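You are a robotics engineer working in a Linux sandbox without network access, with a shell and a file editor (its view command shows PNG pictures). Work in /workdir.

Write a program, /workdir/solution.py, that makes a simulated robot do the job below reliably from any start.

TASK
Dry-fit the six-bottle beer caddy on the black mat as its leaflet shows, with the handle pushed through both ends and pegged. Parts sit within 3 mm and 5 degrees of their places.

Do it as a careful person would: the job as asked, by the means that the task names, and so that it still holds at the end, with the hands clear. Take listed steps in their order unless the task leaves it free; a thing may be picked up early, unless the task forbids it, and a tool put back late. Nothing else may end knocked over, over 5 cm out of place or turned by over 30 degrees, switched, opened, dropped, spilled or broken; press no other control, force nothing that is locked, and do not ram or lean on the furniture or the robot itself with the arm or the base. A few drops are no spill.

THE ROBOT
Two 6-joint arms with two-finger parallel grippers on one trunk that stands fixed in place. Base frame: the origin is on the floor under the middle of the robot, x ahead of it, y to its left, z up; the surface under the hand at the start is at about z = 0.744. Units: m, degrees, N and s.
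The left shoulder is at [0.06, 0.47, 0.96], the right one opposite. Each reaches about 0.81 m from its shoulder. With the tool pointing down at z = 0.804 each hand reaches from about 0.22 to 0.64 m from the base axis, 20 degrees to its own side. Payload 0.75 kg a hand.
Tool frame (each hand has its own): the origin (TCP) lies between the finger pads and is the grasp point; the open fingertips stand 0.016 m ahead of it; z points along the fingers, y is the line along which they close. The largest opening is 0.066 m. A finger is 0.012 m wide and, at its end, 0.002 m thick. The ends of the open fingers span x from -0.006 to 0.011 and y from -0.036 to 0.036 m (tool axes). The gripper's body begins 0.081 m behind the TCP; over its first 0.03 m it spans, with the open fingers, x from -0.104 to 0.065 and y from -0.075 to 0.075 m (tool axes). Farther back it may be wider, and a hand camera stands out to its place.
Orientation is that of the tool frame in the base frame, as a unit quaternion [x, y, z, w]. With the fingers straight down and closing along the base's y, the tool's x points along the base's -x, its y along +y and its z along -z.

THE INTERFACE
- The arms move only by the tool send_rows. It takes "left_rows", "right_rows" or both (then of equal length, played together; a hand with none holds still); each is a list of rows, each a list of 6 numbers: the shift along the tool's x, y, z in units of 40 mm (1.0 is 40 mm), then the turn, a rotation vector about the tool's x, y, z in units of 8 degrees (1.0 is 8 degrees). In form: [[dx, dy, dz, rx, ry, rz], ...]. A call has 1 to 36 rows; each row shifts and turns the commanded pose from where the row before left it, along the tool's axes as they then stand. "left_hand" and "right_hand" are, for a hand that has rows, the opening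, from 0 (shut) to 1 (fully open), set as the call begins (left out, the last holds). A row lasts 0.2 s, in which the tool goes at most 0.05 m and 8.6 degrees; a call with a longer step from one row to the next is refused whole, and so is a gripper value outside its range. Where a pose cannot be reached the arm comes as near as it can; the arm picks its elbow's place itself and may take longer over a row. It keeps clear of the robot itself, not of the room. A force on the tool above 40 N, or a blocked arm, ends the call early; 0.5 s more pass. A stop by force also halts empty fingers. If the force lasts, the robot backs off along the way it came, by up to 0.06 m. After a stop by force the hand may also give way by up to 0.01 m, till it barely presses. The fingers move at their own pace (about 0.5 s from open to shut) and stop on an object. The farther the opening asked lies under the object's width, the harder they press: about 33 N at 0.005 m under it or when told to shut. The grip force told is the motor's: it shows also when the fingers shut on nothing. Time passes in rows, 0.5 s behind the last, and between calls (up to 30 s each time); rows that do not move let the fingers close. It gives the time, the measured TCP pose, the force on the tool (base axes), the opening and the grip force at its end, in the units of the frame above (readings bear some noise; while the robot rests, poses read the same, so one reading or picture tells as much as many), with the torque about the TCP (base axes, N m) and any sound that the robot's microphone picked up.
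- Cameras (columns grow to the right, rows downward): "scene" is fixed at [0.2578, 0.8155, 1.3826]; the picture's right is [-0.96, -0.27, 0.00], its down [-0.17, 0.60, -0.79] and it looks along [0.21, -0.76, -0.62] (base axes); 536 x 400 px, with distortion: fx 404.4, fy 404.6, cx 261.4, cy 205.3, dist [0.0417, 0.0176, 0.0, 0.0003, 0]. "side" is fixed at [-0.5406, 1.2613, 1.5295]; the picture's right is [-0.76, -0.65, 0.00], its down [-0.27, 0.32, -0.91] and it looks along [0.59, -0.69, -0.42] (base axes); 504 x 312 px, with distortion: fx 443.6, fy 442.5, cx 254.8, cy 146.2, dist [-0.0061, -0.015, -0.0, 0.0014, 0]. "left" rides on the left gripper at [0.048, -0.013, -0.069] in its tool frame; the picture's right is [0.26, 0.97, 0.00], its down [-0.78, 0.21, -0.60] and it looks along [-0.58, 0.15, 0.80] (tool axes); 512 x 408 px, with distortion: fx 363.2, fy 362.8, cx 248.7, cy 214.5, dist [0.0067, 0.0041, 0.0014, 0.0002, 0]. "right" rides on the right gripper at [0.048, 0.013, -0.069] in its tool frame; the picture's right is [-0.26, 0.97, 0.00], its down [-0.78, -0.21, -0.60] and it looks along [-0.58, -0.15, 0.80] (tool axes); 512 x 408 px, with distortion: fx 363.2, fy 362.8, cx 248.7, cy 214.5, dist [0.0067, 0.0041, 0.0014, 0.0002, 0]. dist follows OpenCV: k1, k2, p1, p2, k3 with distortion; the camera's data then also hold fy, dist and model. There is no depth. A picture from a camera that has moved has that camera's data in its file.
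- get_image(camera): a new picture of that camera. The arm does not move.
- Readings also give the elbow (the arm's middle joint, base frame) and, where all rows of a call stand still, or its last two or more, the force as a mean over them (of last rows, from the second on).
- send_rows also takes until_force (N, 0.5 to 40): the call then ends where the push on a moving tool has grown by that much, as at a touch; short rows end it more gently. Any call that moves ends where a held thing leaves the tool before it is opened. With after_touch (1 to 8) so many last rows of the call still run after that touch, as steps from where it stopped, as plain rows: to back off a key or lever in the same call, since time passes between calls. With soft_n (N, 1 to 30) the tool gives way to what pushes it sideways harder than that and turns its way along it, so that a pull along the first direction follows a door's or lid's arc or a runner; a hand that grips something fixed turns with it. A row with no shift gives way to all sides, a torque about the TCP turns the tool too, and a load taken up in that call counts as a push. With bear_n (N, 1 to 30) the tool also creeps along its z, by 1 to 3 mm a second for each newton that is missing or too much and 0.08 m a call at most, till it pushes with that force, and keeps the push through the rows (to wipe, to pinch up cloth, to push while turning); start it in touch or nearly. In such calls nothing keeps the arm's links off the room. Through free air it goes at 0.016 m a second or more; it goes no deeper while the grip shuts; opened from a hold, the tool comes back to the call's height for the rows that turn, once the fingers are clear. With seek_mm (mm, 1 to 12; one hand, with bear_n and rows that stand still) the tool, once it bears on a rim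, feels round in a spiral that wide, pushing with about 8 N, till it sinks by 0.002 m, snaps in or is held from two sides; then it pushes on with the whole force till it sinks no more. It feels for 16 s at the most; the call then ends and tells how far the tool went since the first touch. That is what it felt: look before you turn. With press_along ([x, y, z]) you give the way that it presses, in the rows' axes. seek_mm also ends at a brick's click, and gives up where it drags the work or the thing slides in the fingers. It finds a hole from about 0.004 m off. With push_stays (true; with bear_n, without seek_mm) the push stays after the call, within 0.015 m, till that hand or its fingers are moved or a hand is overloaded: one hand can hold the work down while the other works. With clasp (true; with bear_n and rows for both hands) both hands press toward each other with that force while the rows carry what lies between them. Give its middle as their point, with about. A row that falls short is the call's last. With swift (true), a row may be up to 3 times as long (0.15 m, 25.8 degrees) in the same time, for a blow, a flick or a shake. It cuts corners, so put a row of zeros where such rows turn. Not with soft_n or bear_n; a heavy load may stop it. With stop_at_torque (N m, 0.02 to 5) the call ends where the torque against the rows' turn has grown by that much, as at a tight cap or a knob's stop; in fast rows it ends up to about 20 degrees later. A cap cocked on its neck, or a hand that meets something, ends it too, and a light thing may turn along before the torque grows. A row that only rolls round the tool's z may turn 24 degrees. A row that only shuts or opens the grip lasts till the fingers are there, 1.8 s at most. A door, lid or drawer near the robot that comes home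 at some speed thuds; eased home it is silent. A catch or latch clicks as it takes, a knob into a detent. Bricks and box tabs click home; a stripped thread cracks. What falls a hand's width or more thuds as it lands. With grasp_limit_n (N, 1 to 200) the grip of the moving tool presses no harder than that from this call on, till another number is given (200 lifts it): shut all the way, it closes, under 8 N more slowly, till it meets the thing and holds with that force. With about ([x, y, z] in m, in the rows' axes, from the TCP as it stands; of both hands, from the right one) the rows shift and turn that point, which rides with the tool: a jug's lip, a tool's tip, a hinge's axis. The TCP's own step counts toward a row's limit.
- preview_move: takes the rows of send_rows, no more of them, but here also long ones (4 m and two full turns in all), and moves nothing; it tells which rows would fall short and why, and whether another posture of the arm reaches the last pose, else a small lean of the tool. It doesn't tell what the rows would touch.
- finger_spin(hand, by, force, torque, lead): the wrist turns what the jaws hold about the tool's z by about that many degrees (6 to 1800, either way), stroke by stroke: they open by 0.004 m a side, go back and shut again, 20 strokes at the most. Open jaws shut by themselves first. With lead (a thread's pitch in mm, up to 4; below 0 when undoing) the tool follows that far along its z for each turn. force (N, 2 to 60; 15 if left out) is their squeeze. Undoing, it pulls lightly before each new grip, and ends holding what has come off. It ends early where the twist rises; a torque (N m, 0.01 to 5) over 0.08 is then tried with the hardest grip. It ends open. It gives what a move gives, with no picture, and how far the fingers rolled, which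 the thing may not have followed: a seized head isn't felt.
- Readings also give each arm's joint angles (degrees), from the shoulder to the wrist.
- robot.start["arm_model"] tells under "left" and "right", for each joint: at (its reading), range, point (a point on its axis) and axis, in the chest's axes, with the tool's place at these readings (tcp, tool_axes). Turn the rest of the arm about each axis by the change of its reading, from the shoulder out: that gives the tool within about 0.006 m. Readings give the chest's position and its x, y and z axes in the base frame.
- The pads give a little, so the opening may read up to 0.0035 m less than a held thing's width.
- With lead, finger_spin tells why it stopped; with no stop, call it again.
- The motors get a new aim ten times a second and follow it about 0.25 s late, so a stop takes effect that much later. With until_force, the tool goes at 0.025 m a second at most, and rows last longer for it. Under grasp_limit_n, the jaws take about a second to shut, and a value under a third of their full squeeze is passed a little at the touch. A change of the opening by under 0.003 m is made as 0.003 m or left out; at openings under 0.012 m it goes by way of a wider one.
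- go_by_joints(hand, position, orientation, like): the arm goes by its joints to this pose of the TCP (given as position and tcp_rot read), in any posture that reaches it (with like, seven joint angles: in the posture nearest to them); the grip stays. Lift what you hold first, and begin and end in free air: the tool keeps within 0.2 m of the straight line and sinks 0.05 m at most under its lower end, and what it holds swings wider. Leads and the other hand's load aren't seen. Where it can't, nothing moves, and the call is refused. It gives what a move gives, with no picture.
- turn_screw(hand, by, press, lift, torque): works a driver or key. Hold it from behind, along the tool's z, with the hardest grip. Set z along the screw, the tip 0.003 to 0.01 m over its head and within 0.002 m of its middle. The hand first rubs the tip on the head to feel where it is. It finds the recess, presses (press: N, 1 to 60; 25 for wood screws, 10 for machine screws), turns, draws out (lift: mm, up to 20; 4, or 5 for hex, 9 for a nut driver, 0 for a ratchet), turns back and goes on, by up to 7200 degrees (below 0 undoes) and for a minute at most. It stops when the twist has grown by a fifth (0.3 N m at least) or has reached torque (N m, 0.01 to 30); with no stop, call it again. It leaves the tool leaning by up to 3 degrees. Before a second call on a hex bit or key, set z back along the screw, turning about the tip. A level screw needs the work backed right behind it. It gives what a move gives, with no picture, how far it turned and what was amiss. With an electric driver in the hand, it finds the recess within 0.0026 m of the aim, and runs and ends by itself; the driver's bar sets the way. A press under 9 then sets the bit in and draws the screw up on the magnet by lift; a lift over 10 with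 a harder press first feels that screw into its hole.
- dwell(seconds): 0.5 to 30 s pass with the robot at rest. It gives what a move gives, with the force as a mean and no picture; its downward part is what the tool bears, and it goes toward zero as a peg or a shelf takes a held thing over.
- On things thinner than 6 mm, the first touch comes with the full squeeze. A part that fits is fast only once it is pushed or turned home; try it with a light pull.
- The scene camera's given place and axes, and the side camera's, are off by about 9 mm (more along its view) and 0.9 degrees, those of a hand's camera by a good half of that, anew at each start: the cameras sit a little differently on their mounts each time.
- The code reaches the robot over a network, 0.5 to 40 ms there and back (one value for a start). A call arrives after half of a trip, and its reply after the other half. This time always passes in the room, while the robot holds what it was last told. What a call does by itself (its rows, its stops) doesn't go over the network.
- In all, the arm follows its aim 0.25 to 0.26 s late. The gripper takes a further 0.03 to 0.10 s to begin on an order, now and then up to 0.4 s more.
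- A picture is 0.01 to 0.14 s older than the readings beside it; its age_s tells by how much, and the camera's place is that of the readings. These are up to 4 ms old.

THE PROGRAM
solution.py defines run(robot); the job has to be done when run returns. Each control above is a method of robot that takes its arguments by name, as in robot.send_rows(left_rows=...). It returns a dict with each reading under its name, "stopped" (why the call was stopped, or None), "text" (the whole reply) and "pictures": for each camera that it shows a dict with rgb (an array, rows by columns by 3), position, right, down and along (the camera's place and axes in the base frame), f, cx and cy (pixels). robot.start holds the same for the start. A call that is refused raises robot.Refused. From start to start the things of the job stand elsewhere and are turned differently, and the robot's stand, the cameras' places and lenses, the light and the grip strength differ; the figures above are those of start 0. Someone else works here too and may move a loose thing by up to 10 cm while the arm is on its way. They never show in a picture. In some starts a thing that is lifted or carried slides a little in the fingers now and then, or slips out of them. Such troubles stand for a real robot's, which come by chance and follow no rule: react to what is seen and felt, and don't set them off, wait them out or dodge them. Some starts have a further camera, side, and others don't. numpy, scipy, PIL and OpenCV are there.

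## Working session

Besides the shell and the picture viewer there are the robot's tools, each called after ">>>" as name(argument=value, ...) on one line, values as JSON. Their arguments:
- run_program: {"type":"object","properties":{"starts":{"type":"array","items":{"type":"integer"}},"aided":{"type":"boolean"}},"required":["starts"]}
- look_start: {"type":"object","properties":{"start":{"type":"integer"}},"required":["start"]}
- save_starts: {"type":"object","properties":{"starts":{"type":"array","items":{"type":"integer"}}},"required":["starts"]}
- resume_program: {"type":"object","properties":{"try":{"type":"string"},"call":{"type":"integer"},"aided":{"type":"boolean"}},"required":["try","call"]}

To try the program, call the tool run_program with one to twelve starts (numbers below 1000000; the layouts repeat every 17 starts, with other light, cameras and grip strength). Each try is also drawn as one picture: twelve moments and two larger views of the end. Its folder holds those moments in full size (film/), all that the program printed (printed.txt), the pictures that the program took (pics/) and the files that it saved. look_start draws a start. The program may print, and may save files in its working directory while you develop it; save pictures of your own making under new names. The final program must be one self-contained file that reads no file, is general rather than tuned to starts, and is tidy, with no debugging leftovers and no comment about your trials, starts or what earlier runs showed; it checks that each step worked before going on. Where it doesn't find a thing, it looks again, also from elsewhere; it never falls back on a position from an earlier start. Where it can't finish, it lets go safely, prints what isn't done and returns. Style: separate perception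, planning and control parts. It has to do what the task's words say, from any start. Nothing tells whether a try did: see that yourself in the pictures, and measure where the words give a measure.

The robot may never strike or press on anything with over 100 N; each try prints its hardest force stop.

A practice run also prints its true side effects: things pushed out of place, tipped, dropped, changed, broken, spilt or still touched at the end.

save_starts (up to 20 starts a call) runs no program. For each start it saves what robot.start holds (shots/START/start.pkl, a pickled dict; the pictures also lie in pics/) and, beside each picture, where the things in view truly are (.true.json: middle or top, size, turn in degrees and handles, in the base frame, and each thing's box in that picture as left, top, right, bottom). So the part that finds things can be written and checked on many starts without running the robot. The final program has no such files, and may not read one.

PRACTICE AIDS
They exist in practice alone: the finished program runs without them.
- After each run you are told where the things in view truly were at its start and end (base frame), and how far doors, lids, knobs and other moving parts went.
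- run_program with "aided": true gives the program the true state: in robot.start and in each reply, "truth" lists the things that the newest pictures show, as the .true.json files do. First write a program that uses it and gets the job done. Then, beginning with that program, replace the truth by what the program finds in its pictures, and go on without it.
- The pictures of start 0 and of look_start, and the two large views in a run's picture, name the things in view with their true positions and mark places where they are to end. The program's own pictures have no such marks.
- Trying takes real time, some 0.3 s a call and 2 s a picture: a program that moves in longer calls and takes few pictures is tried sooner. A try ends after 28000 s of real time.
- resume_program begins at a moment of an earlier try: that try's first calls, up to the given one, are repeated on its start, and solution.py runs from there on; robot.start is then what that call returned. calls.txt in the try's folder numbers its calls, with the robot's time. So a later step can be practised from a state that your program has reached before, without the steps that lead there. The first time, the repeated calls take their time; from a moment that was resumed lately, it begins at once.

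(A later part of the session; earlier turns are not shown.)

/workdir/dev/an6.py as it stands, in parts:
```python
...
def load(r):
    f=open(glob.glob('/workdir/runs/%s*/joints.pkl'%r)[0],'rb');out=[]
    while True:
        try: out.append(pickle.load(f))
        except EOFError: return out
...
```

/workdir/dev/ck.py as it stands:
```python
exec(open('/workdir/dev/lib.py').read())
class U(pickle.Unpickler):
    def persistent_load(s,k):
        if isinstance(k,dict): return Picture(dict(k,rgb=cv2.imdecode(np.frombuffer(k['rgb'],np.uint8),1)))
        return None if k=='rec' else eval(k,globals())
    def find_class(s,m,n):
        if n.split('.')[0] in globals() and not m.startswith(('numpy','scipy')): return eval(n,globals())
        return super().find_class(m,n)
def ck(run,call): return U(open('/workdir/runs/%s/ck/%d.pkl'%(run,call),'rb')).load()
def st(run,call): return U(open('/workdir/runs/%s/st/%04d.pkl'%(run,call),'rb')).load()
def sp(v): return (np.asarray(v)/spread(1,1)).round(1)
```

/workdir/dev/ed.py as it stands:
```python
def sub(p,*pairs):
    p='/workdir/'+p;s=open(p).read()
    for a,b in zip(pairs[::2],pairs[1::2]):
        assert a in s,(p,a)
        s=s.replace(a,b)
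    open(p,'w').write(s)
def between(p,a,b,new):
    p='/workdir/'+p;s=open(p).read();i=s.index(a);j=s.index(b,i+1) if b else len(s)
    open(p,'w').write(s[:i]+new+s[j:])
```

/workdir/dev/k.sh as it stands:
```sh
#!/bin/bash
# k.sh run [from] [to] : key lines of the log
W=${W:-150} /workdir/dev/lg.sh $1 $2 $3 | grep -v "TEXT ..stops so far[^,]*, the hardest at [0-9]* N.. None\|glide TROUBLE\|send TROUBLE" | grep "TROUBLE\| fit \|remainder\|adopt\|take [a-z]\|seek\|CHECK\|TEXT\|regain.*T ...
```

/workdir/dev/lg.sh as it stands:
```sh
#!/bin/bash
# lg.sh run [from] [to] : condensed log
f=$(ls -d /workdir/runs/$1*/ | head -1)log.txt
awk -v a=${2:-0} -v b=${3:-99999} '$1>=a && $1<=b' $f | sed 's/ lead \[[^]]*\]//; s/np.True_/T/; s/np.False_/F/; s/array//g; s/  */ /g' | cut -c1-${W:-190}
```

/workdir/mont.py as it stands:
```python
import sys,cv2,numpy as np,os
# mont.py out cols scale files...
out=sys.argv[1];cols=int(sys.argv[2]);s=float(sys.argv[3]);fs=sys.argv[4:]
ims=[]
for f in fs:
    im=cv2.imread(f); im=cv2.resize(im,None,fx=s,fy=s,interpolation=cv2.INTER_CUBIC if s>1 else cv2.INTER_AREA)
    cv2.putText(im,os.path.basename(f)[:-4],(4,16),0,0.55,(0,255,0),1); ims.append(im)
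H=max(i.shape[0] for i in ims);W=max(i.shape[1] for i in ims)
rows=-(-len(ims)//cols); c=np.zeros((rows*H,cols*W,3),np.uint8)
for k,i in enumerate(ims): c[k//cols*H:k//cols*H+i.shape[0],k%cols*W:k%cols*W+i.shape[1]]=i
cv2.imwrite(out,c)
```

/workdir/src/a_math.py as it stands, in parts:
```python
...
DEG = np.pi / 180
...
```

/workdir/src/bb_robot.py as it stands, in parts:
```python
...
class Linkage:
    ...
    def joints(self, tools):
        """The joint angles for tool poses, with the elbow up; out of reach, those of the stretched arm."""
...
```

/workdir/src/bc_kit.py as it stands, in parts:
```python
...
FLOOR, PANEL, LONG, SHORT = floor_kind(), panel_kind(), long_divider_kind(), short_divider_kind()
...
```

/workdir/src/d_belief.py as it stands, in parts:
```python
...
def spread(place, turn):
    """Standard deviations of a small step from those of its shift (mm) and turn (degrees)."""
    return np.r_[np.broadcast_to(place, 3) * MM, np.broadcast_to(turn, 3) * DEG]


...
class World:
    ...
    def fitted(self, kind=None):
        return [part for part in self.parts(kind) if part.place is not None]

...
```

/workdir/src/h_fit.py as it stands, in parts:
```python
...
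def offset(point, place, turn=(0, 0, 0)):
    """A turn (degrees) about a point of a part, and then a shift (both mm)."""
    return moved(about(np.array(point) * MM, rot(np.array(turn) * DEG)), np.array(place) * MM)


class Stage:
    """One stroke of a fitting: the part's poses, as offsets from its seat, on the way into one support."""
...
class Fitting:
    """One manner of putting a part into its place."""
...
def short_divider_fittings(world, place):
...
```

View /workdir/v/a.png

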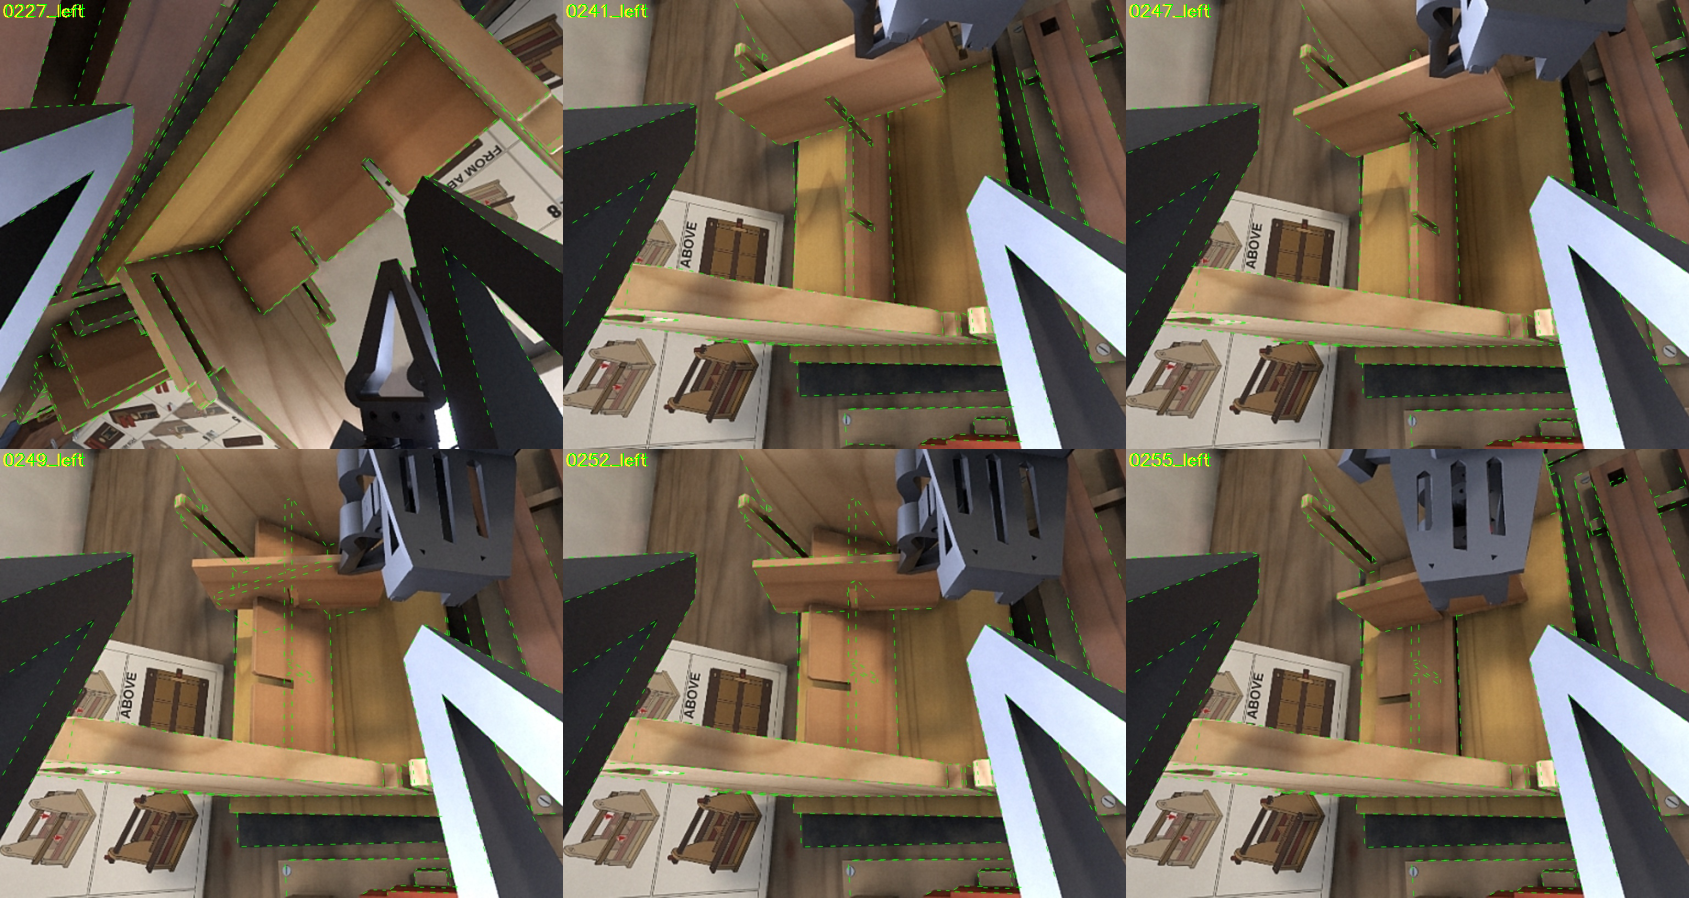

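```bash
cd /workdir && dev/k.sh 022_start60 | sed -n '/CHECKPOINT 4/,$p' | head -22;  dev/k.sh 022_start41 | sed -n '/CHECKPOINT 4/,$p' | head -24; dev/k.sh 022_start35 | sed -n '/CHECKPOINT 4/,/CHECKPOINT 7/p'
```

```text
145 CHECKPOINT 4 long divider 145
145 take long_divider0 right c[12. 0. 66.] tilt 23 head 90 q[ 21. 10. 133. 38. 35. -99.] cost 0.0
154 fit long_divider0 f1.4 right c[12. -0. 66.] tilt 26 head 55 q[ 43. 59. 42. 6. 54. -48.] cost 1.7
163 rem 2.0 a 1.5 off [ 0.9 1.7 1.7 -0.1 -0.1 -0.3]
170 fit -> (([ 0.3, -0.2, -0.1, 0.1, 0.1, 0.2]), 'floor', ([ 0.9, -2.1, 0.9, 0.1, 0. , -3.6]))
170 adopt -> ('long_divider0', T, ([ 0.3, -0.2, -0.1, 0.1, 0.1, 0.2]))
170 CHECKPOINT 5 short divider 170
172 take short_divider0 right c[-40. 0. 61.] tilt 37 head -1 q[ 43. 26. 115. -69. 27. -76.] cost 0.0
179 fit short_divider0 f0.0 right c[-40. -0. 62.] tilt 37 head -4 q[ 54. 49. 65. -41. 51. -99.] cost 0.0
190 rem -0.5 a 0.5 off [-0.4 -0.4 -0.5 -0.1 0.2 -0.1]
192 regain -> ('short_divider0', True)
192 rem 23.8 a 13.5 off [ 15.2 0.6 29.7 -1.9 -23.1 -2.2]
195 regain -> ('short_divider0', True)
195 rem 23.7 a 12.2 off [ 17.5 1.7 30.1 1. -24.3 -2. ]
197 TEXT ['stopped in row 11 (right hand): the force on the tool passed its limit at 40 N (the readings are from after the stop); the commanded p
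198 stroke TROUBLE the right arm was stopped: stopped in row 11 (right hand): the force on the tool passed its limit at 40 N (the readings are fr
199 fit TROUBLE the right arm was stopped: stopped in row 11 (right hand): the force on the tool passed its limit at 40 N (the readings are from 
201 take short_divider0 left c[57. -0. 61.] tilt 48 head -41 q[ 63. -17. 107. -22. 46. -90.] cost 0.7
212 fit short_divider0 f0.0 left c[56. 0. 61.] tilt 59 head -4 q[ 63. 61. 54. -70. 51. 99.] cost 0.7
225 rem -1.3 a 1.7 off [ 0. 1.7 -1.3 0.2 0.2 0.2]
227 rem 8.7 a 3.0 off [ 3.8 -1.7 8.7 -0. -1. -0.2]
229 rem 7.5 a 3.5 off [ 4.5 -2.2 7.6 -0.2 -1.3 0.3]
158 CHECKPOINT 4 long divider 158
158 take long_divider0 right c[-12. 0. 66.] tilt 23 head -90 q[ 42. 20. 116. -19. 61. 144.] cost 0.0
165 fit long_divider0 f1.9 right c[-12. 0. 65.] tilt 29 head 49 q[ 46. 56. 49. 2. 45. -46.] cost 2.0
176 rem 1.3 a 1.6 off [-0.3 1.9 0.8 0.1 0.3 0.4]
187 fit -> (([ 0.1, 0.3, -0.3, 1.9, -0.2, -0.2]), 'floor', ([ 0.8, -0.9, 0.7, 0.1, 0.2, -3.3]))
187 adopt -> ('long_divider0', T, ([ 0.1, 0.3, -0.3, 1.9, -0.2, -0.2]))
187 CHECKPOINT 5 short divider 187
187 take short_divider0 right c[-40. 0. 61.] tilt 38 head 0 q[ 44. 27. 114. -69. 27. -76.] cost 0.0
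190 regain -> ('short_divider0', True)
195 fit short_divider0 f0.0 right c[-39. -0. 62.] tilt 38 head -3 q[ 55. 50. 64. -41. 51. -100.] cost 0.0
203 rem -1.1 a 0.5 off [ 0.4 0.3 -1.1 -0.2 0.5 -0.1]
205 rem 5.2 a 4.0 off [-1.9 3.9 5.2 0.4 -0.2 -0.2]
208 rem 5.0 a 3.5 off [ 3.4 2.7 5. 0.5 -0.5 0.1]
210 rem 3.9 a 3.2 off [ 3.3 2.6 3.9 0.5 -0.7 0.1]
213 fit -> (([-4.9, 0.2, 0.3, -0. , -0. , -0. ]), 'floor', ([ 0.3, -1.2, 0.8, 0.1, 0.2, -3.1]))
213 adopt -> ('short_divider0', False, ([-4.9, 0.2, 0.3, 0. , -0. , -0. ]))
213 seek short_divider0
232 seek -> (False, '[416. 439. 740.] x[ 1. -0. 0.] z[-0. -0.09 1. ]')
232 take short_divider0 left c[57. 0. 61.] tilt 38 head 173 q[ 5. 52. 64. -1. 101. 7.] cost 0.2
234 approach TROUBLE the short divider is not where it was
234 take TROUBLE the short divider is not where it was
234 seek short_divider0
268 seek -> (False, '[346. 372. 741.] x[-1. -0. -0.] z[-0. 1. -0.05]')
268 take short_divider1 right c[-40. 0. 61.] tilt 45 head 0 q[ 39. 24. 127. -106. 27. -43.] cost 0.0
113 CHECKPOINT 4 long divider 113
113 take long_divider0 right c[-12. 0. 66.] tilt 23 head -90 q[ 41. 20. 115. -19. 61. 143.] cost 0.0
120 fit long_divider0 f1.9 right c[-12. 0. 65.] tilt 29 head 48 q[ 45. 57. 47. 2. 46. -47.] cost 2.0
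130 rem 2.3 a 0.5 off [-0.4 1.1 2.1 0. 0. 0.1]
141 fit -> (([ 0.3, 0.1, -0.4, -0.2, 0. , -0. ]), 'floor', ([ 0.4, -0.7, 0.4, 0.1, 0.1, -3.4]))
141 adopt -> ('long_divider0', T, ([ 0.3, 0.1, -0.4, -0.2, 0. , -0. ]))
141 CHECKPOINT 5 short divider 141
141 take short_divider0 right c[-40. 0. 61.] tilt 37 head -0 q[ 43. 27. 113. -68. 27. -78.] cost 0.0
144 regain -> ('handle0', True)
151 fit short_divider0 f0.0 right c[-41. 0. 61.] tilt 38 head -4 q[ 54. 51. 63. -41. 52. -100.] cost 0.0
159 rem -0.5 a 1.6 off [-1.6 -0.4 -0.5 -0. 0.2 -0.1]
161 rem 2.4 a 0.5 off [ 0.2 -0. 2.4 0.2 0.2 -0. ]
164 fit -> (([ 0.8, 0.4, -0.2, -0. , -0.1, -0.1]), 'floor', ([ 0.4, -1. , 0.5, 0.1, 0.1, -3.5]))
164 adopt -> ('short_divider0', T, ([ 0.8, 0.4, -0.2, -0. , -0.1, -0.1]))
164 CHECKPOINT 6 short divider 164
166 take short_divider1 right c[-57. 0. 61.] tilt 53 head -0 q[ 41. 24. 131. -118. 37. 152.] cost 0.0
174 fit short_divider1 f0.0 right c[-57. 0. 61.] tilt 53 head -4 q[ 62. 66. 40. -56. 61. 88.] cost 2.9
182 rem 0.6 a 1.0 off [ 1. -0.3 0.6 -0. -0.1 -0.3]
184 rem 2.7 a 1.0 off [-0.3 -0.1 2.7 -0.4 -0.5 -0.1]
187 fit -> (([ 0.1, 1. , -0.2, -0.1, -0.1, 0. ]), 'floor', ([ 0.6, -0.6, 0.4, 0.1, 0.1, -3.4]))
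187 adopt -> ('short_divider1', T, ([ 0.1, 1. , -0.2, -0.1, -0.1, 0. ]))
187 CHECKPOINT 7 pale slat 187
```

```bash
cd /workdir && cat > /tmp/e.py <<'EOF'
exec(open('/workdir/dev/ed.py').read())
between('src/h_fit.py','def short_divider_fittings','def panel_mates','''def short_divider_fittings(world, place):
    """First its notch takes the long divider's edge, and lower down it has to find the long divider's notch."""
    top = (0, 0, 70)

    def stages(wiggle):
        first = [(0, 0, 75), (0, 0, 69), (wiggle / 2, 0, 68), (-wiggle / 2, 0, 67), (0, 0, 66), (0, 0, 62)]
        second = [(0, 0, 39), (0, 0, 33.5), (0, wiggle, 32.5), (0, -wiggle, 31.5), (0, 0, 30.5), (0, 0, 27)]
        first, second = ([offset(top, stroke) for stroke in strokes] for strokes in (first, second))
        return [Stage(0, spread((0.8, 0.8, 2), 0.7), first, 4), Stage(1, spread((1, 0.6, 2), 0.8), second, 4),
                Stage(1, None, [second[-1], offset(top, (0, 0, -1))], 3.5)]

    return [Fitting(world, place, [(world.fitted(LONG)[0], top), (world.floor, top)], offset(top, (0, 0, 100)), stages)]


''')
EOF
python3 /tmp/e.py; dev/k.sh 022_start35 | sed -n '/CHECKPOINT 7/,/CHECKPOINT 15/p' | cut -c1-125
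```

```text
187 CHECKPOINT 7 pale slat 187
187 seek pale_slat0
196 seek -> (True, '[563. 428. 745.] x[ 1. 0. -0.01] z[0. 0.97 0.26]')
196 take pale_slat1 left c[0. 0. 7.] tilt 8 head -179 q[ 22. 32. 102. 4. 54. 19.] cost 0.5
206 take pale_slat1 right c[-125. 0. 9.] tilt 23 head 32 q[ 55. 4. 79. -9. 75. -23.] cost 10.1
215 fit pale_slat1 f4.5 right c[-124. 0. 8.] tilt 66 head 86 q[ 15. 60. 51. 72. 66. -103.] cost 9.9
225 rem 9.2 a 1.0 off [ 0.3 -0.5 7.7 0.4 0.7 0.2]
235 rem 5.4 a 1.9 off [ 0.5 -1.3 4.2 0.2 0.6 -0.3]
237 line_up TROUBLE the pale slat has shifted too far in the fingers
238 fit TROUBLE the pale slat has shifted too far in the fingers
240 take pale_slat1 left c[-18. 0. 0.] tilt 30 head -63 q[ 48. -13. 115. 10. 49. -21.] cost 14.4
249 take pale_slat1 right c[-125. 0. -9.] tilt 43 head 53 q[ 69. 24. 57. -12. 58. 10.] cost 10.6
258 fit pale_slat1 f4.5 right c[-125. 0. -10.] tilt 59 head 86 q[16. 59. 49. 63. 64. 84.] cost 9.5
270 rem 3.9 a 0.7 off [ 0.8 -0. 3.8 0.3 0.1 0. ]
273 regain -> ('pale_slat1', True)
273 fit -> (([-1. , -0.3, 2. , -0.2, -0.1, 0.1]), 'floor', ([ 0.7, -0.6, 0.5, 0.1, 0.1, -3.5]))
276 adopt -> ('pale_slat1', T, ([-0.6, -0. , 0.8, -0.2, -0.2, 0.2]))
276 CHECKPOINT 8 pale slat 276
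276 seek pale_slat0
280 regain -> ('peg0', True)
280 regain -> ('pale_slat3', True)
285 seek -> (True, '[559. 429. 743.] x[1. 0.01 0.03] z[-0.02 0.95 0.31]')
285 take pale_slat2 left c[18. 0. 7.] tilt 15 head -180 q[15. 37. 94. 4. 64. 13.] cost 0.5
292 fit pale_slat2 f4.5 left c[18. -0. 6.] tilt 16 head -94 q[ 42. 54. 41. 13. 75. 126.] cost 5.5
301 rem 10.3 a 2.1 off [-1.2 1.4 -0.4 0.5 5.5 -0.4]
309 rem 3.0 a 1.3 off [-0.1 1.2 2.3 0.3 0.3 0.1]
312 fit -> (([ 0.3, 0.7, 0.1, 1.7, -0.1, 0. ]), 'floor', ([ 0.6, -1. , 0.4, 0.1, 0.1, -3.4]))
312 adopt -> ('pale_slat2', T, ([ 0.3, 0.7, 0.1, 1.7, -0.1, 0. ]))
312 CHECKPOINT 9 red slat 312
312 take red_slat0 left c[ 0. -0. 7.] tilt 22 head 1 q[ 45. 31. 107. -33. 30. 72.] cost 0.4
322 take red_slat0 right c[-125. 0. 9.] tilt 27 head 41 q[59. 3. 90. -9. 60. -4.] cost 9.1
332 fit red_slat0 f2.7 right c[-124. 0. 10.] tilt 66 head 86 q[ 15. 60. 50. 72. 66. -103.] cost 8.5
344 rem 6.2 a 1.0 off [ 0.1 -0.5 5.3 0.1 0.5 0.2]
353 rem 23.5 a 6.6 off [-6.3 0.4 17.4 0.3 3.2 -0.5]
363 rem 2.8 a 0.5 off [0.1 0. 2.7 0.1 0. 0.2]
365 TEXT ['stopped in row 8 (right hand): the force on the tool passed its limit at 40 N (the readings are from after the sto
366 fit TROUBLE the right arm was stopped: stopped in row 8 (right hand): the force on the tool passed its limit at 40 N (the
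369 regain -> ('end_panel0', True)
369 regain -> ('end_panel1', True)
369 regain -> ('floor0', True)
369 regain -> ('end_panel1', True)
369 adopt -> ('red_slat0', False, ([-3.1, 2. , 46.3, 0.1, -1. , 0.6]))
369 seek red_slat0
378 regain -> ('end_panel1', True)
383 seek -> (False, '[620. -26. 811.] x[-0.11 -0.99 -0. ] z[-0.03 -0. 1. ]')
383 adopt -> ('red_slat0', T, ([-0.4, -0.3, -0. , 1.3, 0.1, 0.1]))
383 CHECKPOINT 10 red slat 383
383 take red_slat1 left c[-18. 0. 7.] tilt 30 head 180 q[ 29. 47. 77. 14. 83. -156.] cost 0.0
390 fit red_slat1 f0.0 left c[-19. -0. 5.] tilt 30 head -96 q[ 43. 59. 44. 27. 61. -63.] cost 1.7
398 rem 0.1 a 3.8 off [-1.4 2.6 -0.2 0.2 0.2 0.5]
400 rem 1.8 a 1.6 off [ 0.7 1. 1.3 -0.3 -0.3 0.2]
403 fit -> (([-1. , 0.5, -0.5, 0.8, -0.3, -0.1]), 'floor', ([16.7, -7.4, 0.8, 0.3, 0.2, -6. ]))
403 adopt -> ('red_slat1', T, ([-1. , 0.5, -0.5, 0.8, -0.3, -0.1]))
403 CHECKPOINT 11 pale slat 403
403 seek pale_slat0
428 seek -> (True, '[520. 429. 741.] x[-1. 0.02 0.03] z[0.02 0.97 0.24]')
428 take pale_slat3 left c[0. 0. 0.] tilt 0 head -175 q[ 12. 26. 115. 0. 39. 12.] cost 0.0
438 take pale_slat3 right c[-125. 0. 9.] tilt 30 head 64 q[59. 27. 63. 3. 59. -4.] cost 6.9
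446 fit pale_slat3 f1.0 right c[-125. -0. 9.] tilt 81 head 84 q[ 12. 59. 64. 93. 70. -122.] cost 5.4
454 rem 8.6 a 3.1 off [-0.2 -2.2 4.5 0. 2.1 0.4]
462 rem 3.5 a 0.8 off [ 0.1 -0.7 2.9 0.4 0.3 -0.1]
465 fit -> (([-1.2, -0.3, 0.1, 0.4, -0. , 0.1]), 'floor', ([17. , -6.4, 0.7, 0.3, 0.2, -6. ]))
465 adopt -> ('pale_slat3', T, ([-1.2, -0.3, 0.1, 0.4, -0. , 0.1]))
465 CHECKPOINT 12 pale slat 465
465 seek pale_slat0
474 seek -> (True, '[440. 427. 748.] x[ 1. 0. -0.] z[ 0. -0.99 -0.13]')
474 seek pale_slat0
482 seek -> (True, '[435. 449. 746.] x[ 1. 0.01 -0. ] z[-0.01 1. 0.1 ]')
482 seek pale_slat0
492 regain slide True pale_slat0 [-74.6 1.3 0.2 1.6 -0. 0.5]
494 seek -> (True, '[560. 428. 748.] x[-1. 0. 0.01] z[0. 1. 0.07]')
494 seek pale_slat0
509 seek -> (True, '[516. 427. 738.] x[-1. 0. -0.01] z[0. 0.99 0.12]')
509 seek pale_slat0
519 seek -> (True, '[389. 427. 744.] x[-1. 0. -0.03] z[-0. 0.97 0.24]')
519 seek pale_slat0
523 regain -> ('peg1', True)
523 regain -> ('peg0', True)
526 seek -> (False, '[643. 294. 754.] x[-0.02 1. -0.01] z[ 0.02 -0.01 -1. ]')
526 take pale_slat0 left c[125. -0. -9.] tilt 8 head -83 q[ 2. 62. 43. 8. 73. 90.] cost 2.3
536 take pale_slat0 right c[ 0. -0. 7.] tilt 84 head 96 q[30. 20. 92. 94. 66. 69.] cost 0.0
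547 fit pale_slat0 f0.0 right c[-1. 0. 8.] tilt 15 head 84 q[ 45. 54. 44. 10. 70. -41.] cost 0.0
562 rem 2.6 a 2.4 off [0.3 1.8 2.5 0.1 0.1 0.3]
564 rem 3.6 a 2.5 off [-1. 1.7 2.5 0.1 0.5 0.4]
567 fit -> (([ 0.1, 0.3, 0.2, 0.7, -0. , 0.4]), 'floor', ([16. , -7. , 0.7, 0.4, 0.2, -5.7]))
567 adopt -> ('pale_slat0', T, ([ 0.1, 0.3, 0.2, 0.7, -0. , 0.4]))
567 CHECKPOINT 13 top rail 567
567 take top_rail0 left c[126. 0. 0.] tilt 22 head -91 q[ 37. 38. 97. 32. 36. 102.] cost 2.0
576 take top_rail0 right c[-126. 0. -0.] tilt 57 head 71 q[ 53. 1. 86. 24. 40. -35.] cost 5.8
587 fit top_rail0 f0.0 right c[-126. -0. 0.] tilt 68 head 84 q[13. 58. 59. 77. 64. 69.] cost 5.6
601 rem -0.5 a 0.9 off [ 0.2 0.3 -0.8 -0.4 -0.1 -0.3]
610 rem 2.7 a 0.5 off [-0.5 -0.1 2.5 -0. 0.1 0. ]
613 fit -> (([ 0.3, 0.2, -0.5, -0.8, -0.2, -0. ]), 'floor', ([16.7, -7.1, 0.7, 0.3, 0.2, -6.4]))
613 adopt -> ('top_rail0', T, ([ 0.3, 0.2, -0.5, -0.8, -0.2, -0. ]))
613 CHECKPOINT 14 top rail 613
613 take top_rail1 right c[-0. 0. -0.] tilt 15 head 91 q[ 54. 46. 78. 13. 45. -44.] cost 1.1
616 regain -> ('peg0', True)
621 fit top_rail1 f0.0 right c[ 1. -0. -1.] tilt 15 head 83 q[ 46. 52. 46. 10. 70. -40.] cost 1.2
632 rem 5.2 a 2.5 off [-1.3 1.2 4.9 0.3 0.2 0.3]
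644 rem 2.6 a 1.4 off [-0.3 -0.6 0. 0.3 1.3 -0.4]
655 rem 4.0 a 1.2 off [-0.4 0.8 2.7 -0. 0.7 0.2]
658 fit -> (([-0.4, 0.4, 0.1, -0.6, -0.1, 0.2]), 'floor', ([16.7, -7.7, 0.8, 0.3, 0.1, -6.3]))
658 adopt -> ('top_rail1', T, ([-0.4, 0.4, 0.1, -0.6, -0.1, 0.2]))
658 CHECKPOINT 15 handle 658
```

```bash
cd /workdir && W=200 dev/lg.sh 022_start35 353 369 | cut -c1-170; ls runs/022_start35/ov | sed -n '/^035/,/^037/p' | tr '\n' ' '
```

```text
 353 449 look -> left floor0 497/0.61 end_panel1 706/0.44 red_slat0 913/0.76 pale_slat1 225/0.54 | inhand [-2. 0.1 2.7 -0.4 2.1 -0.1]
 353 449 remainder -> 23.5 of 4.0 astray 6.6 off [-6.3 0.4 17.4 0.3 3.2 -0.5]
 353 449 stroke -> False
 354 451 glide -> right err [ 1.3 -0.1 2.1] 0.3 F [ 3. 2. -8.] w 4.8
 354 451 line_up 
 354 451 best -> left promise 0.85
 355 452 look -> left floor0 498/0.61 end_panel1 871/0.44 red_slat0 855/0.75 pale_slat1 218/0.62 | inhand [-2.1 0.1 2.8 -0.4 2.3 0. ]
 356 453 glide -> right err [ 0.6 -0.7 3.1] 0.1 F [-2. 0. 2.] w 4.8
 357 454 look -> left floor0 498/0.60 end_panel1 847/0.40 red_slat0 829/0.72 pale_slat1 219/0.62 | inhand [-2.2 0.1 2.7 -0.3 2.4 0.1]
 357 454 settle [-0.5 -1.2 -3.5 0. -0.1 0.1]
 361 455 settle -> [-0.7 -2. -1.8 -0.2 0.3 0.1]
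 361 455 line_up -> doubt 0.90
 361 455 stroke 
 362 459 glide -> right err [0.4 2.9 3.6] 0.7 F [24. 6. -5.] w 4.8
 363 460 look -> left floor0 498/0.64 end_panel1 850/0.45 red_slat0 803/0.70 pale_slat1 231/0.31 | inhand [-2.5 0.1 2.5 -0.3 1.9 0.1]
 363 460 remainder -> 2.8 of 4.0 astray 0.5 off [0.1 0. 2.7 0.1 0. 0.2]
 363 460 stroke -> True
 364 463 grip -> right F [19. 5. -7.] w 10.4
 365 464 TEXT ['stopped in row 8 (right hand): the force on the tool passed its limit at 40 N (the readings are from after the stop); the commanded pose is now the measur
 366 465 send TROUBLE the right arm was stopped: stopped in row 8 (right hand): the force on the tool passed its limit at 40 N (the readings are from after the stop); the
 366 465 glide TROUBLE the right arm was stopped: stopped in row 8 (right hand): the force on the tool passed its limit at 40 N (the readings are from after the stop); th
 366 465 fit TROUBLE the right arm was stopped: stopped in row 8 (right hand): the force on the tool passed its limit at 40 N (the readings are from after the stop); the 
 366 465 recover 
 366 465 inspect red_slat0 trust [0. 0.]
 366 465 best -> right promise 0.87
 368 469 travel -> 4 corners q[ 57. 60. 39. -66. 52. -147.] right err [-0.8 0.7 -1. ] 0.3 F [ -8. -13. 4.] w 65.9
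 369 470 regain -> ('red_slat0', False)
 369 470 regain -> ('end_panel0', True)
 369 470 regain -> ('end_panel1', True)
 369 470 regain -> ('floor0', True)
 369 470 regain -> ('red_slat0', False)
 369 470 regain -> ('end_panel1', True)
 369 470 look -> right floor0 83/0.44 end_panel0 303/0.39 end_panel1 427/0.54 long_divider0 426/0.74 short_divider0 382/0.75 short_divider1 612/0.70 red_slat0 1368/0.00! 
 369 470 inspect -> trust [-1. -1.]
 369 470 adopt -> ('red_slat0', False, ([-3.1, 2. , 46.3, 0.1, -1. , 0.6]))
 369 470 recover 
 369 470 seek red_slat0
0353_left.jpg 0355_left.jpg 0357_left.jpg 0363_left.jpg 0369_regain.jpg 0369_right.jpg 0370_scene.jpg 
```

```bash
cd /workdir && cat src/i_grip.py
```

```text
# ---------------------------------------------------------------- planning: grips and hand-overs

class Pinch:
    """Grips across one pair of a part's faces, as tool poses in the part's axes. Its twins give further ones."""

    def __init__(self, kind, axis, width, centres, cost=0.0):
        self.width, self.cost = width * MM, cost
        flips, angles = grid([0, np.pi], np.arange(0, 360, 7.5) * DEG)
        turns = np.roll(np.eye(3), axis - 1, 0) @ rz(flips) @ ry(angles)
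        poses = frame(turns, np.array(centres)[:, None] * MM - turns @ PAD).reshape(-1, 4, 4)
        gripper = Linkage("left").hand(self.width + 2 * MM)
        palm = Linkage("left").palm.grown(8 * MM)
        self.poses = poses[Boxes.join([gripper, palm]).at(poses).clearance(kind.shape.boxes, MM) > 0]


def flat(xs, zs):
    return [(x, 0, z) for x in xs for z in zs]


def slat_pinches(kind):
    return [Pinch(kind, 1, 12, flat((0, 18, 55, 75, 97), (0,)) + flat((0, 18, 55, 75), (7,))),
            Pinch(kind, 1, 5.8, [(114, 0, 2), (125, 0, 9)], 0.3), Pinch(kind, 2, 26, flat((0, 50, 95), (0,)), 1)]


PINCHES = {
    FLOOR: [Pinch(FLOOR, 0, 13.6, [(125.2, 0, -3)])],
    PANEL: [Pinch(PANEL, 1, 12, flat((0, 16, 32), (100, 130, 160)) + flat((0, 14), (190,)) + flat((55,), (60, 90))),
            Pinch(PANEL, 0, 55, flat((0,), (214,)), 2)],
    LONG: [Pinch(LONG, 1, 6, flat((0, 12, 23, 49, 62, 78, 95), (66, 50)))],
    SHORT: [Pinch(SHORT, 1, 6, flat((0, 20, 40, 57), (61, 48)))],
    PALE: slat_pinches(PALE), RED: slat_pinches(RED),
    RAIL: [Pinch(RAIL, 1, 32, flat((0, 40, 80, 105, 126.5), (0,))),
           Pinch(RAIL, 2, 11, [(x, y, 0) for x in (0, 50, 90, 125) for y in (0, 8)], 0.3)],
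    HANDLE: [Pinch(HANDLE, 1, 18, flat((0, 50, 100, 138), (0,))), Pinch(HANDLE, 2, 18, flat((0, 50, 100, 140), (0,)))],
    PEG: [Pinch(PEG, 1, 15, flat((0,), (7, 13, 19))), Pinch(PEG, 1, 8, flat((0,), (-13,)), 1.5)]}
SPARE = 8 * MM  # how much wider than the part the fingers open, at the least


class Hold:
    """One hand's grip on a part."""

    def __init__(self, hand, grip, width, cost=0.0, fitting=None):
        self.hand, self.grip, self.width, self.cost, self.fitting = hand, grip, width, cost, fitting
        self.pose = None  # of the part when the hand takes it over from the other
        self.twin = None  # the turn of the part's axes that the fitting takes
        self.way = None  # the part's poses from where it is free to where the hand takes it


def width_across(kind, grip):
    """How wide the part is between the fingers of a grip."""
    pinches = PINCHES[kind]
    tips = (kind.twins @ grip @ frame(place=PAD))[:, None]
    apart = [np.min(norm((tips - pinch.poses @ frame(place=PAD))[..., :3, :] * [0, 0.05, 0, 1]).sum(-1)) for pinch in pinches]
    return pinches[int(np.argmin(apart))].width


def shortfall(value, enough):
    return np.where(value < 0, np.inf, np.clip(1 - value / enough, 0, 1) ** 2)


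def strain(kind, poses, grips):
    """The cost of the twist that a part's weight puts on the fingers."""
    tools = poses @ grips
    lever = poses[..., :3, :3] @ kind.centre + poses[..., :3, 3] - tools[..., :3, 3] - tools[..., :3, :3] @ PAD
    torque = np.einsum("...ji,...j->...i", tools[..., :3, :3], np.cross(lever, -kind.weight * EZ))
    return np.sum((torque / [0.04, 0.08, 0.08]) ** 2, -1)


class Planner:
    """Chooses how a part gets from where it is into its place."""

    BACK = np.array([12, 30, 55, 85]) * MM
    WAYS = np.array([ry(angle * DEG) @ -EZ for angle in (0, 30, -30, 60, -60)])

    HAND_OVER = 3.0
    GRACE = 1.0 * MM  # by how much the boxes may overlap for a grip that is already taken

    def __init__(self, world, part, fittings):
        self.world, self.part, self.kind, self.fittings = world, part, part.kind, fittings
        self.rng = np.random.default_rng()
        self.expected = 0.0

    def space(self, hand, width, others=()):
        return Space(self.world, hand, width + SPARE, ignored=[self.part], others=list(others))

    @staticmethod
    def rate(space, tools, grace=0.0):
        """The cost of rows of tool poses that follow each other."""
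        q, clear = space.reach(tools, 12 * MM)
        return 4 * shortfall(clear + grace, 12 * MM) + 3 * shortfall(space.linkage.leeway(q).min(-1), 12 * DEG)

    def exits(self, space, tools, grips, grace=0.0):
        """For each tool pose the best straight way of the open fingers off the part, and its cost."""
        steps = frame(place=self.WAYS[:, None] * self.BACK[:, None])
        lines = tools[:, None, None] @ steps
        costs = self.rate(space, np.concatenate([np.broadcast_to(tools[:, None, None], lines[:, :, :1].shape), lines], 2), grace)
        free = space.gripper.at(grips[:, None] @ steps[:, -1]).clearance(self.kind.shape.boxes, 25 * MM)
        costs = 0.5 * costs + 2 * shortfall(free, 25 * MM) + 0.3 * (1 + self.WAYS[:, 2])
        best = np.argmin(costs, 1)
        return lines[np.arange(len(best)), best], costs[np.arange(len(best)), best]

    def options(self, hand, poses, end=0):
        """The cost of each twin of each grip, for a part that goes through the poses to where it rests."""
        out = []
        for pinch in PINCHES[self.kind]:
            space, grips = self.space(hand, pinch.width), self.kind.twins[:, None] @ pinch.poses
            costs = pinch.cost + strain(self.kind, poses[-1], grips) + 0.5 * (end * grips[..., 0, 3] > 0.01)
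            costs[space.linkage.leeway(space.linkage.joints(poses[-1] @ grips)) < 0] = np.inf
            good = np.isfinite(costs)
            costs[good] += np.where(space.reach((poses[-1] @ grips[good])[:, None], MM)[1] > 0, 0, np.inf)
            good = np.isfinite(costs)
            costs[good] += self.rate(space, poses @ grips[good][:, None])
            good = np.isfinite(costs) & (costs <= costs.min(0) + 0.3)
            costs[good] += self.exits(space, poses[-1] @ grips[good], grips[good])[1]
            out.append(np.where(good, costs, np.inf))
        return np.hstack(out)

    def lift(self):
        """The part's poses from where it is free of its neighbours down to where it rests."""
        poses = moved(self.part.pose, np.arange(0.025, 0.3, 0.015)[:, None] * EZ)
        others = Boxes.join([body.boxes for body in self.world.present() if body is not self.part])
        free = self.kind.shape.boxes.at(poses).clearance(others, 15 * MM) >= 15 * MM
        return np.array([*poses[np.argmax(free)::-2], self.part.pose])

    def holds(self, hand, costs, fitting=None):
        """The grips that have a finite cost, each with its best twin, by their number."""
        pinches = [(pinch, pose) for pinch in PINCHES[self.kind] for pose in pinch.poses]
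        twins = np.argmin(costs, 0)
        return {k: Hold(hand, self.kind.twins[twin] @ pinches[k][1], pinches[k][0].width, costs[twin, k], fitting)
                for k, twin in enumerate(twins) if np.isfinite(costs[twin, k])}

    def best_holds(self, hand, ways):
        """For each grip, the hold in the best of some ways, each of which is the part's poses and a fitting or None."""
        found = {}
        for poses, fitting in ways:
            costs = self.options(hand, poses, fitting.end) + fitting.cost if fitting else self.options(hand, poses)
            for k, hold in self.holds(hand, costs, fitting).items():
                if k not in found or hold.cost < found[k].cost:
                    found[k], hold.way = hold, poses
        return found

    def first_holds(self, hand):
        """The holds that can take the part up, or back out of a fitting in which it has stuck."""
        begun = [(fitting.way_to(self.part.pose @ twin), inv(twin)) for fitting in self.fittings for twin in self.kind.twins[:4]]
        ways = [poses @ back for (poses, distance), back in begun if distance < 1]
        return self.best_holds(hand, [(poses, None) for poses in ways or [self.lift()]])

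    def last_holds(self, hand):
        return self.best_holds(hand, [(fitting.outline(), fitting) for fitting in self.fittings])

    def present_cost(self, fittings, twins, grace):
        """The least cost of fitting the part as it is held, and the fitting and the twin of the part that have it."""
        hand, grips = self.part.parent, twins @ inv(self.part.value)
        space, best = self.space(hand, width_across(self.kind, grips[0])), (np.inf, None, None)
        for fitting in fittings:
            poses = fitting.outline()
            costs = (fitting.cost + 0.5 * (fitting.end * grips[:, 0, 3] > 0.01) + strain(self.kind, poses[-1], grips)
                     + self.rate(space, poses @ grips[:, None], grace) + self.exits(space, poses[-1] @ grips, grips, grace)[1])
            best = min(best, (costs.min(), fitting, twins[np.argmin(costs)]), key=lambda each: each[0])
        return best

    def present_hold(self):
        grip = inv(self.part.value)
        hold = Hold(self.part.parent, grip, width_across(self.kind, grip))
        hold.cost, hold.fitting, hold.twin = self.present_cost(self.fittings, self.kind.twins, self.GRACE)
        return hold

    def few(self, holds, count):
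        """Some good holds, of differing sorts."""
        return sorted(holds, key=lambda hold: hold.cost + self.rng.exponential(1.5))[:count]

    def pairs(self, givers, takers):
        """Pairs of holds that leave each other room, with their cost, the cheapest first."""
        found = []
        for taker in takers:
            grips = self.kind.twins[self.rng.permutation(len(self.kind.twins))[:6]] @ taker.grip
            fingers = taker.hand.linkage.hand(taker.width + 2 * SPARE).at(grips)
            for giver in givers:
                room = fingers.clearance(giver.hand.linkage.hand(giver.width + SPARE).at(giver.grip), 30 * MM)
                costs = giver.cost + taker.cost + 3 * shortfall(room - 3 * MM, 27 * MM)
                found += [(cost, giver, Hold(taker.hand, grip, taker.width, taker.cost, taker.fitting))
                          for cost, grip in zip(costs, grips) if np.isfinite(cost)]
        return sorted(found, key=lambda pair: pair[0])

    def meeting(self, giver, taker):
        """The cost and the part's pose for handing it from one hold to the other."""
        count = 1500
        turns = np.vstack([rz(self.rng.uniform(-np.pi, np.pi, count)) @ rx(self.rng.normal(0, 0.1, count)),
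                           Rotation.random(count, self.rng).as_matrix()])
        middle = (giver.grip[:3, 3] + taker.grip[:3, 3]) / 2
        places = self.rng.uniform([0.3, -0.1, 0.93], [0.48, 0.1, 1.15], (len(turns), 3))
        poses = frame(turns, places - turns @ middle)
        ready = taker.grip @ shift(z=-self.BACK[-1])
        qs = [hold.hand.linkage.joints(poses @ grip) for hold, grip in ((giver, giver.grip), (taker, taker.grip), (taker, ready))]
        costs = (2 * shortfall(np.min([giver.hand.linkage.leeway(q) for q in qs], 0) - 4 * DEG, 25 * DEG)
                 + 0.5 * (strain(self.kind, poses, giver.grip) + strain(self.kind, poses, taker.grip))
                 + 0.05 * np.sum((qs[0] - giver.hand.q) ** 2, 1) + 0.05 * np.sum(qs[1][:, 3:] ** 2, 1))
        for k in np.argsort(costs)[:8]:
            if np.isfinite(costs[k]):
                arms = [Space.arm_of(hold.hand, q[k], hold.width + SPARE, 0) for hold, q in zip((giver, taker), qs)]
                loaded = Space(self.world, giver.hand, load=(self.part, inv(giver.grip)), others=[taker.hand.linkage.links(qs[1][k])])
                taking = self.space(taker.hand, taker.width, [giver.hand.linkage.links(qs[0][k])])
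                if min(loaded.clearance(qs[0][k], 0.04), taking.clearance(qs[1][k], 0.04)) >= 0.04:
                    ways = [self.exits(self.space(hold.hand, hold.width, [arm]), (poses[k] @ hold.grip)[None], hold.grip[None])[1][0]
                            for hold, arm in zip((giver, taker), arms[::-1])]
                    if np.isfinite(sum(ways)):
                        return costs[k] + sum(ways) / 2, poses[k]
        return np.inf, None

    def hand_over(self, pairs, tries=12):
        """The cheapest of the first pairs that can meet: its cost and its two holds."""
        best = (np.inf, [])
        for number, (cost, giver, taker) in enumerate(pairs[:8 * tries]):
            if cost + self.HAND_OVER > best[0] or (number >= tries and best[1]):
                break
            more, taker.pose = self.meeting(giver, taker)
            best = min(best, (cost + more + self.HAND_OVER, [giver, taker]), key=lambda plan: plan[0])
        return best

    def plan(self):
        """The holds through which the part passes; the last one fits it. If it is held, the first is the present one."""
        hands = self.world.hands.values()
        if isinstance(self.part.parent, Hand):
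            present = self.present_hold()
            plans = [(present.cost, [present])]
            if present.cost < self.expected + 3:
                return [present]
            firsts = {hand: {-1: Hold(hand, present.grip, present.width)} if hand is present.hand else {} for hand in hands}
        else:
            firsts, plans = {hand: self.first_holds(hand) for hand in hands}, []
        lasts = {hand: self.last_holds(hand) for hand in hands}
        for hand in hands:
            plans += [(first.cost + lasts[hand][k].cost, [first]) for k, first in firsts[hand].items() if k in lasts[hand]]
        for hand in hands:
            other = self.world.other(hand)
            least = sum(min((hold.cost for hold in holds.values()), default=np.inf) for holds in (firsts[hand], lasts[other]))
            if least + self.HAND_OVER < min((cost for cost, _ in plans), default=np.inf):
                plans.append(self.hand_over(self.pairs(self.few(firsts[hand].values(), 10), self.few(lasts[other].values(), 14))))
        if not any(np.isfinite(cost) for cost, _ in plans):
            plans = [self.by_way_of(self.world.other(hand), firsts[hand], lasts[hand]) for hand in hands]
        cost, holds = min(plans, key=lambda plan: plan[0])
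        if not np.isfinite(cost):
            raise NoWay(f"no way was found to bring the {self.kind.name} into its place")
        self.expected = min((hold.cost for each in lasts.values() for hold in each.values()), default=cost)
        return holds

    def resting_place(self):
        """A pose in which the hand can set the part down, rather flat, clear of everything else."""
        hand, shape, count = self.part.parent, self.kind.shape, 4000
        sides = np.array([rx(k * 90 * DEG) for k in range(4)] + [ry(90 * DEG), ry(-90 * DEG)])
        heights = -np.min(sides[:, 2] @ shape.edges[:, 0].T, 1)
        tall = np.abs(sides[:, 2]) @ (shape.high - shape.low)
        side = self.rng.integers(len(sides), size=count)
        places = np.c_[self.rng.uniform([-0.27, -0.4], [0.1, 0.5], (count, 2)), heights[side] + self.rng.choice([1, 5, 13, 23], count) * MM]
        poses = self.world.bench.pose @ frame(rz(self.rng.integers(8, size=count) * 45 * DEG) @ sides[side], places)
        space = Space(self.world, hand, hand.opening + SPARE, (self.part, self.part.value))
        lines = np.array([moved(poses, up * EZ) for up in (0.06, 0.03, 0)]).swapaxes(0, 1) @ inv(self.part.value)
        good = np.flatnonzero(space.reach(lines, MM)[1] > 0)
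        if not len(good):
            raise NoWay(f"there is no room to put the {self.kind.name} down")
        costs = places[:, 2] - heights[side] + tall[side] + 0.02 * norm(poses[:, :3, 3] - self.part.pose[:3, 3])
        return poses[good[np.argmin(costs[good])]]

    def by_way_of(self, helper, firsts, lasts):
        """A plan in which one hand changes its grip while the helper holds the part."""
        costs = np.hstack([pinch.cost + strain(self.kind, np.eye(4), pinch.poses) for pinch in PINCHES[self.kind]])
        middles = self.few(self.holds(helper, costs[None]).values(), 60)
        onward = [(middle, self.hand_over(self.pairs([middle], self.few(lasts.values(), 4)), 1)[0]) for middle in middles[:30] if lasts]
        takers = [Hold(helper, middle.grip, middle.width, cost) for middle, cost in onward if np.isfinite(cost)]
        return self.hand_over(self.pairs(self.few(firsts.values(), 6), takers))
```

```bash
cd /workdir && sed -n 360,368p runs/022_start35/calls.txt | cut -c1-300; cd runs/022_start35/ov && python3 /workdir/mont.py /workdir/v/a.png 2 0.75 0357_left.jpg 0363_left.jpg; cd /workdir; cat > /tmp/t.py <<'EOF'
exec(open('/workdir/dev/ck.py').read())
J=[];f=open('runs/022_start35/joints.pkl','rb')
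while True:
    try: J.append(pickle.load(f))
    except EOFError: break
for j in J:
    if 360<=j[0]<=367 or 269<=j[0]<=273 or 461<=j[0]<=465: print(j[0],j[1],len(j[2]),(j[2][0]/DEG).round(1),(j[2][-1]/DEG).round(1),'read',(j[3]/DEG).round(1),j[4],j[7])
EOF
python3 /tmp/t.py
```

```text
360 711.7 s send_rows
361 712.6 s send_rows
362 718.8 s send_rows
363 718.8 s get_image
364 724.8 s send_rows
365 726.8 s send_rows
366 727.5 s go_by_joints
367 735.8 s send_rows
368 736.7 s send_rows
269 right 26 [15.8 54.8 48.3 62.5 66.5 86.6] [15.7 58.5 48.4 65.3 65.3 82.5] read [15.8 58.8 48.6 64.9 65.5 82.6] [ 1.  1.  1.  1. -1. -1.] [1.4, -0.2, 4.2]
271 right 1 [15.7 58.5 48.4 65.3 65.3 82.5] [15.7 58.5 48.4 65.3 65.3 82.5] read [15.8 58.8 48.7 65.  65.5 82.5] [ 1.  1.  1.  1. -1. -1.] [-0.4, 0.9, 0.8]
272 right 8 [15.2 56.  49.  65.3 66.  82. ] [11.1 50.5 55.  64.8 69.4 79.7] read [11.1 52.7 55.6 64.9 69.  79.7] [-1. -1.  1. -1.  1. -1.] [23.3, 4.8, -6.2]
360 right 2 [ 15.6  56.2  45.9  67.2  68.3 -94.2] [ 15.6  56.2  45.9  67.2  68.3 -94.2] read [ 15.4  56.6  47.   67.   68.2 -94.4] [ 1.  1. -1. -1.  1.  1.] [-19.4, -5.5, 1.2]
361 right 2 [ 15.6  56.5  45.7  67.1  68.5 -94.1] [ 15.6  56.5  45.7  67.1  68.5 -94.1] read [ 15.4  56.7  46.9  66.5  68.2 -94.2] [ 1.  1. -1. -1.  1.  1.] [-18.5, -6.2, 1.5]
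362 right 28 [ 15.6  56.4  45.7  66.6  68.  -94. ] [ 15.6  58.7  46.6  70.2  66.7 -99. ] read [ 15.6  61.   46.4  70.1  67.  -98.8] [ 1. -1.  1.  1. -1. -1.] [24.5, 6.2, -4.9]
364 right 1 [ 15.6  58.7  46.6  70.2  66.7 -99. ] [ 15.6  58.7  46.6  70.2  66.7 -99. ] read [ 15.8  60.5  47.2  70.3  66.6 -99.8] [ 1. -1.  1.  1. -1. -1.] [18.7, 4.7, -6.6]
461 right 28 [  12.2   52.7   64.7   89.4   68.8 -116.7] [  12.2   57.9   63.6   92.5   69.6 -120.9] read [  12.2   58.    64.1   92.1   69.6 -121.1] [ 1.  1.  1.  1. -1. -1.] [0.5, -0.6, 4.4]
463 right 1 [  12.2   57.9   63.6   92.5   69.6 -120.9] [  12.2   57.9   63.6   92.5   69.6 -120.9] read [  12.2   58.    64.1   92.1   69.6 -121.2] [ 1.  1.  1.  1. -1. -1.] [-3.4, -0.2, -0.4]
464 right 7 [  10.9   54.9   65.5   91.9   70.8 -122. ] [   6.5   51.9   70.2   90.    74.5 -123.8] read [   6.5   54.    70.7   90.    74.1 -123.8] [-1. -1.  1. -1.  1. -1.] [17.7, 2.9, -9.5]
```

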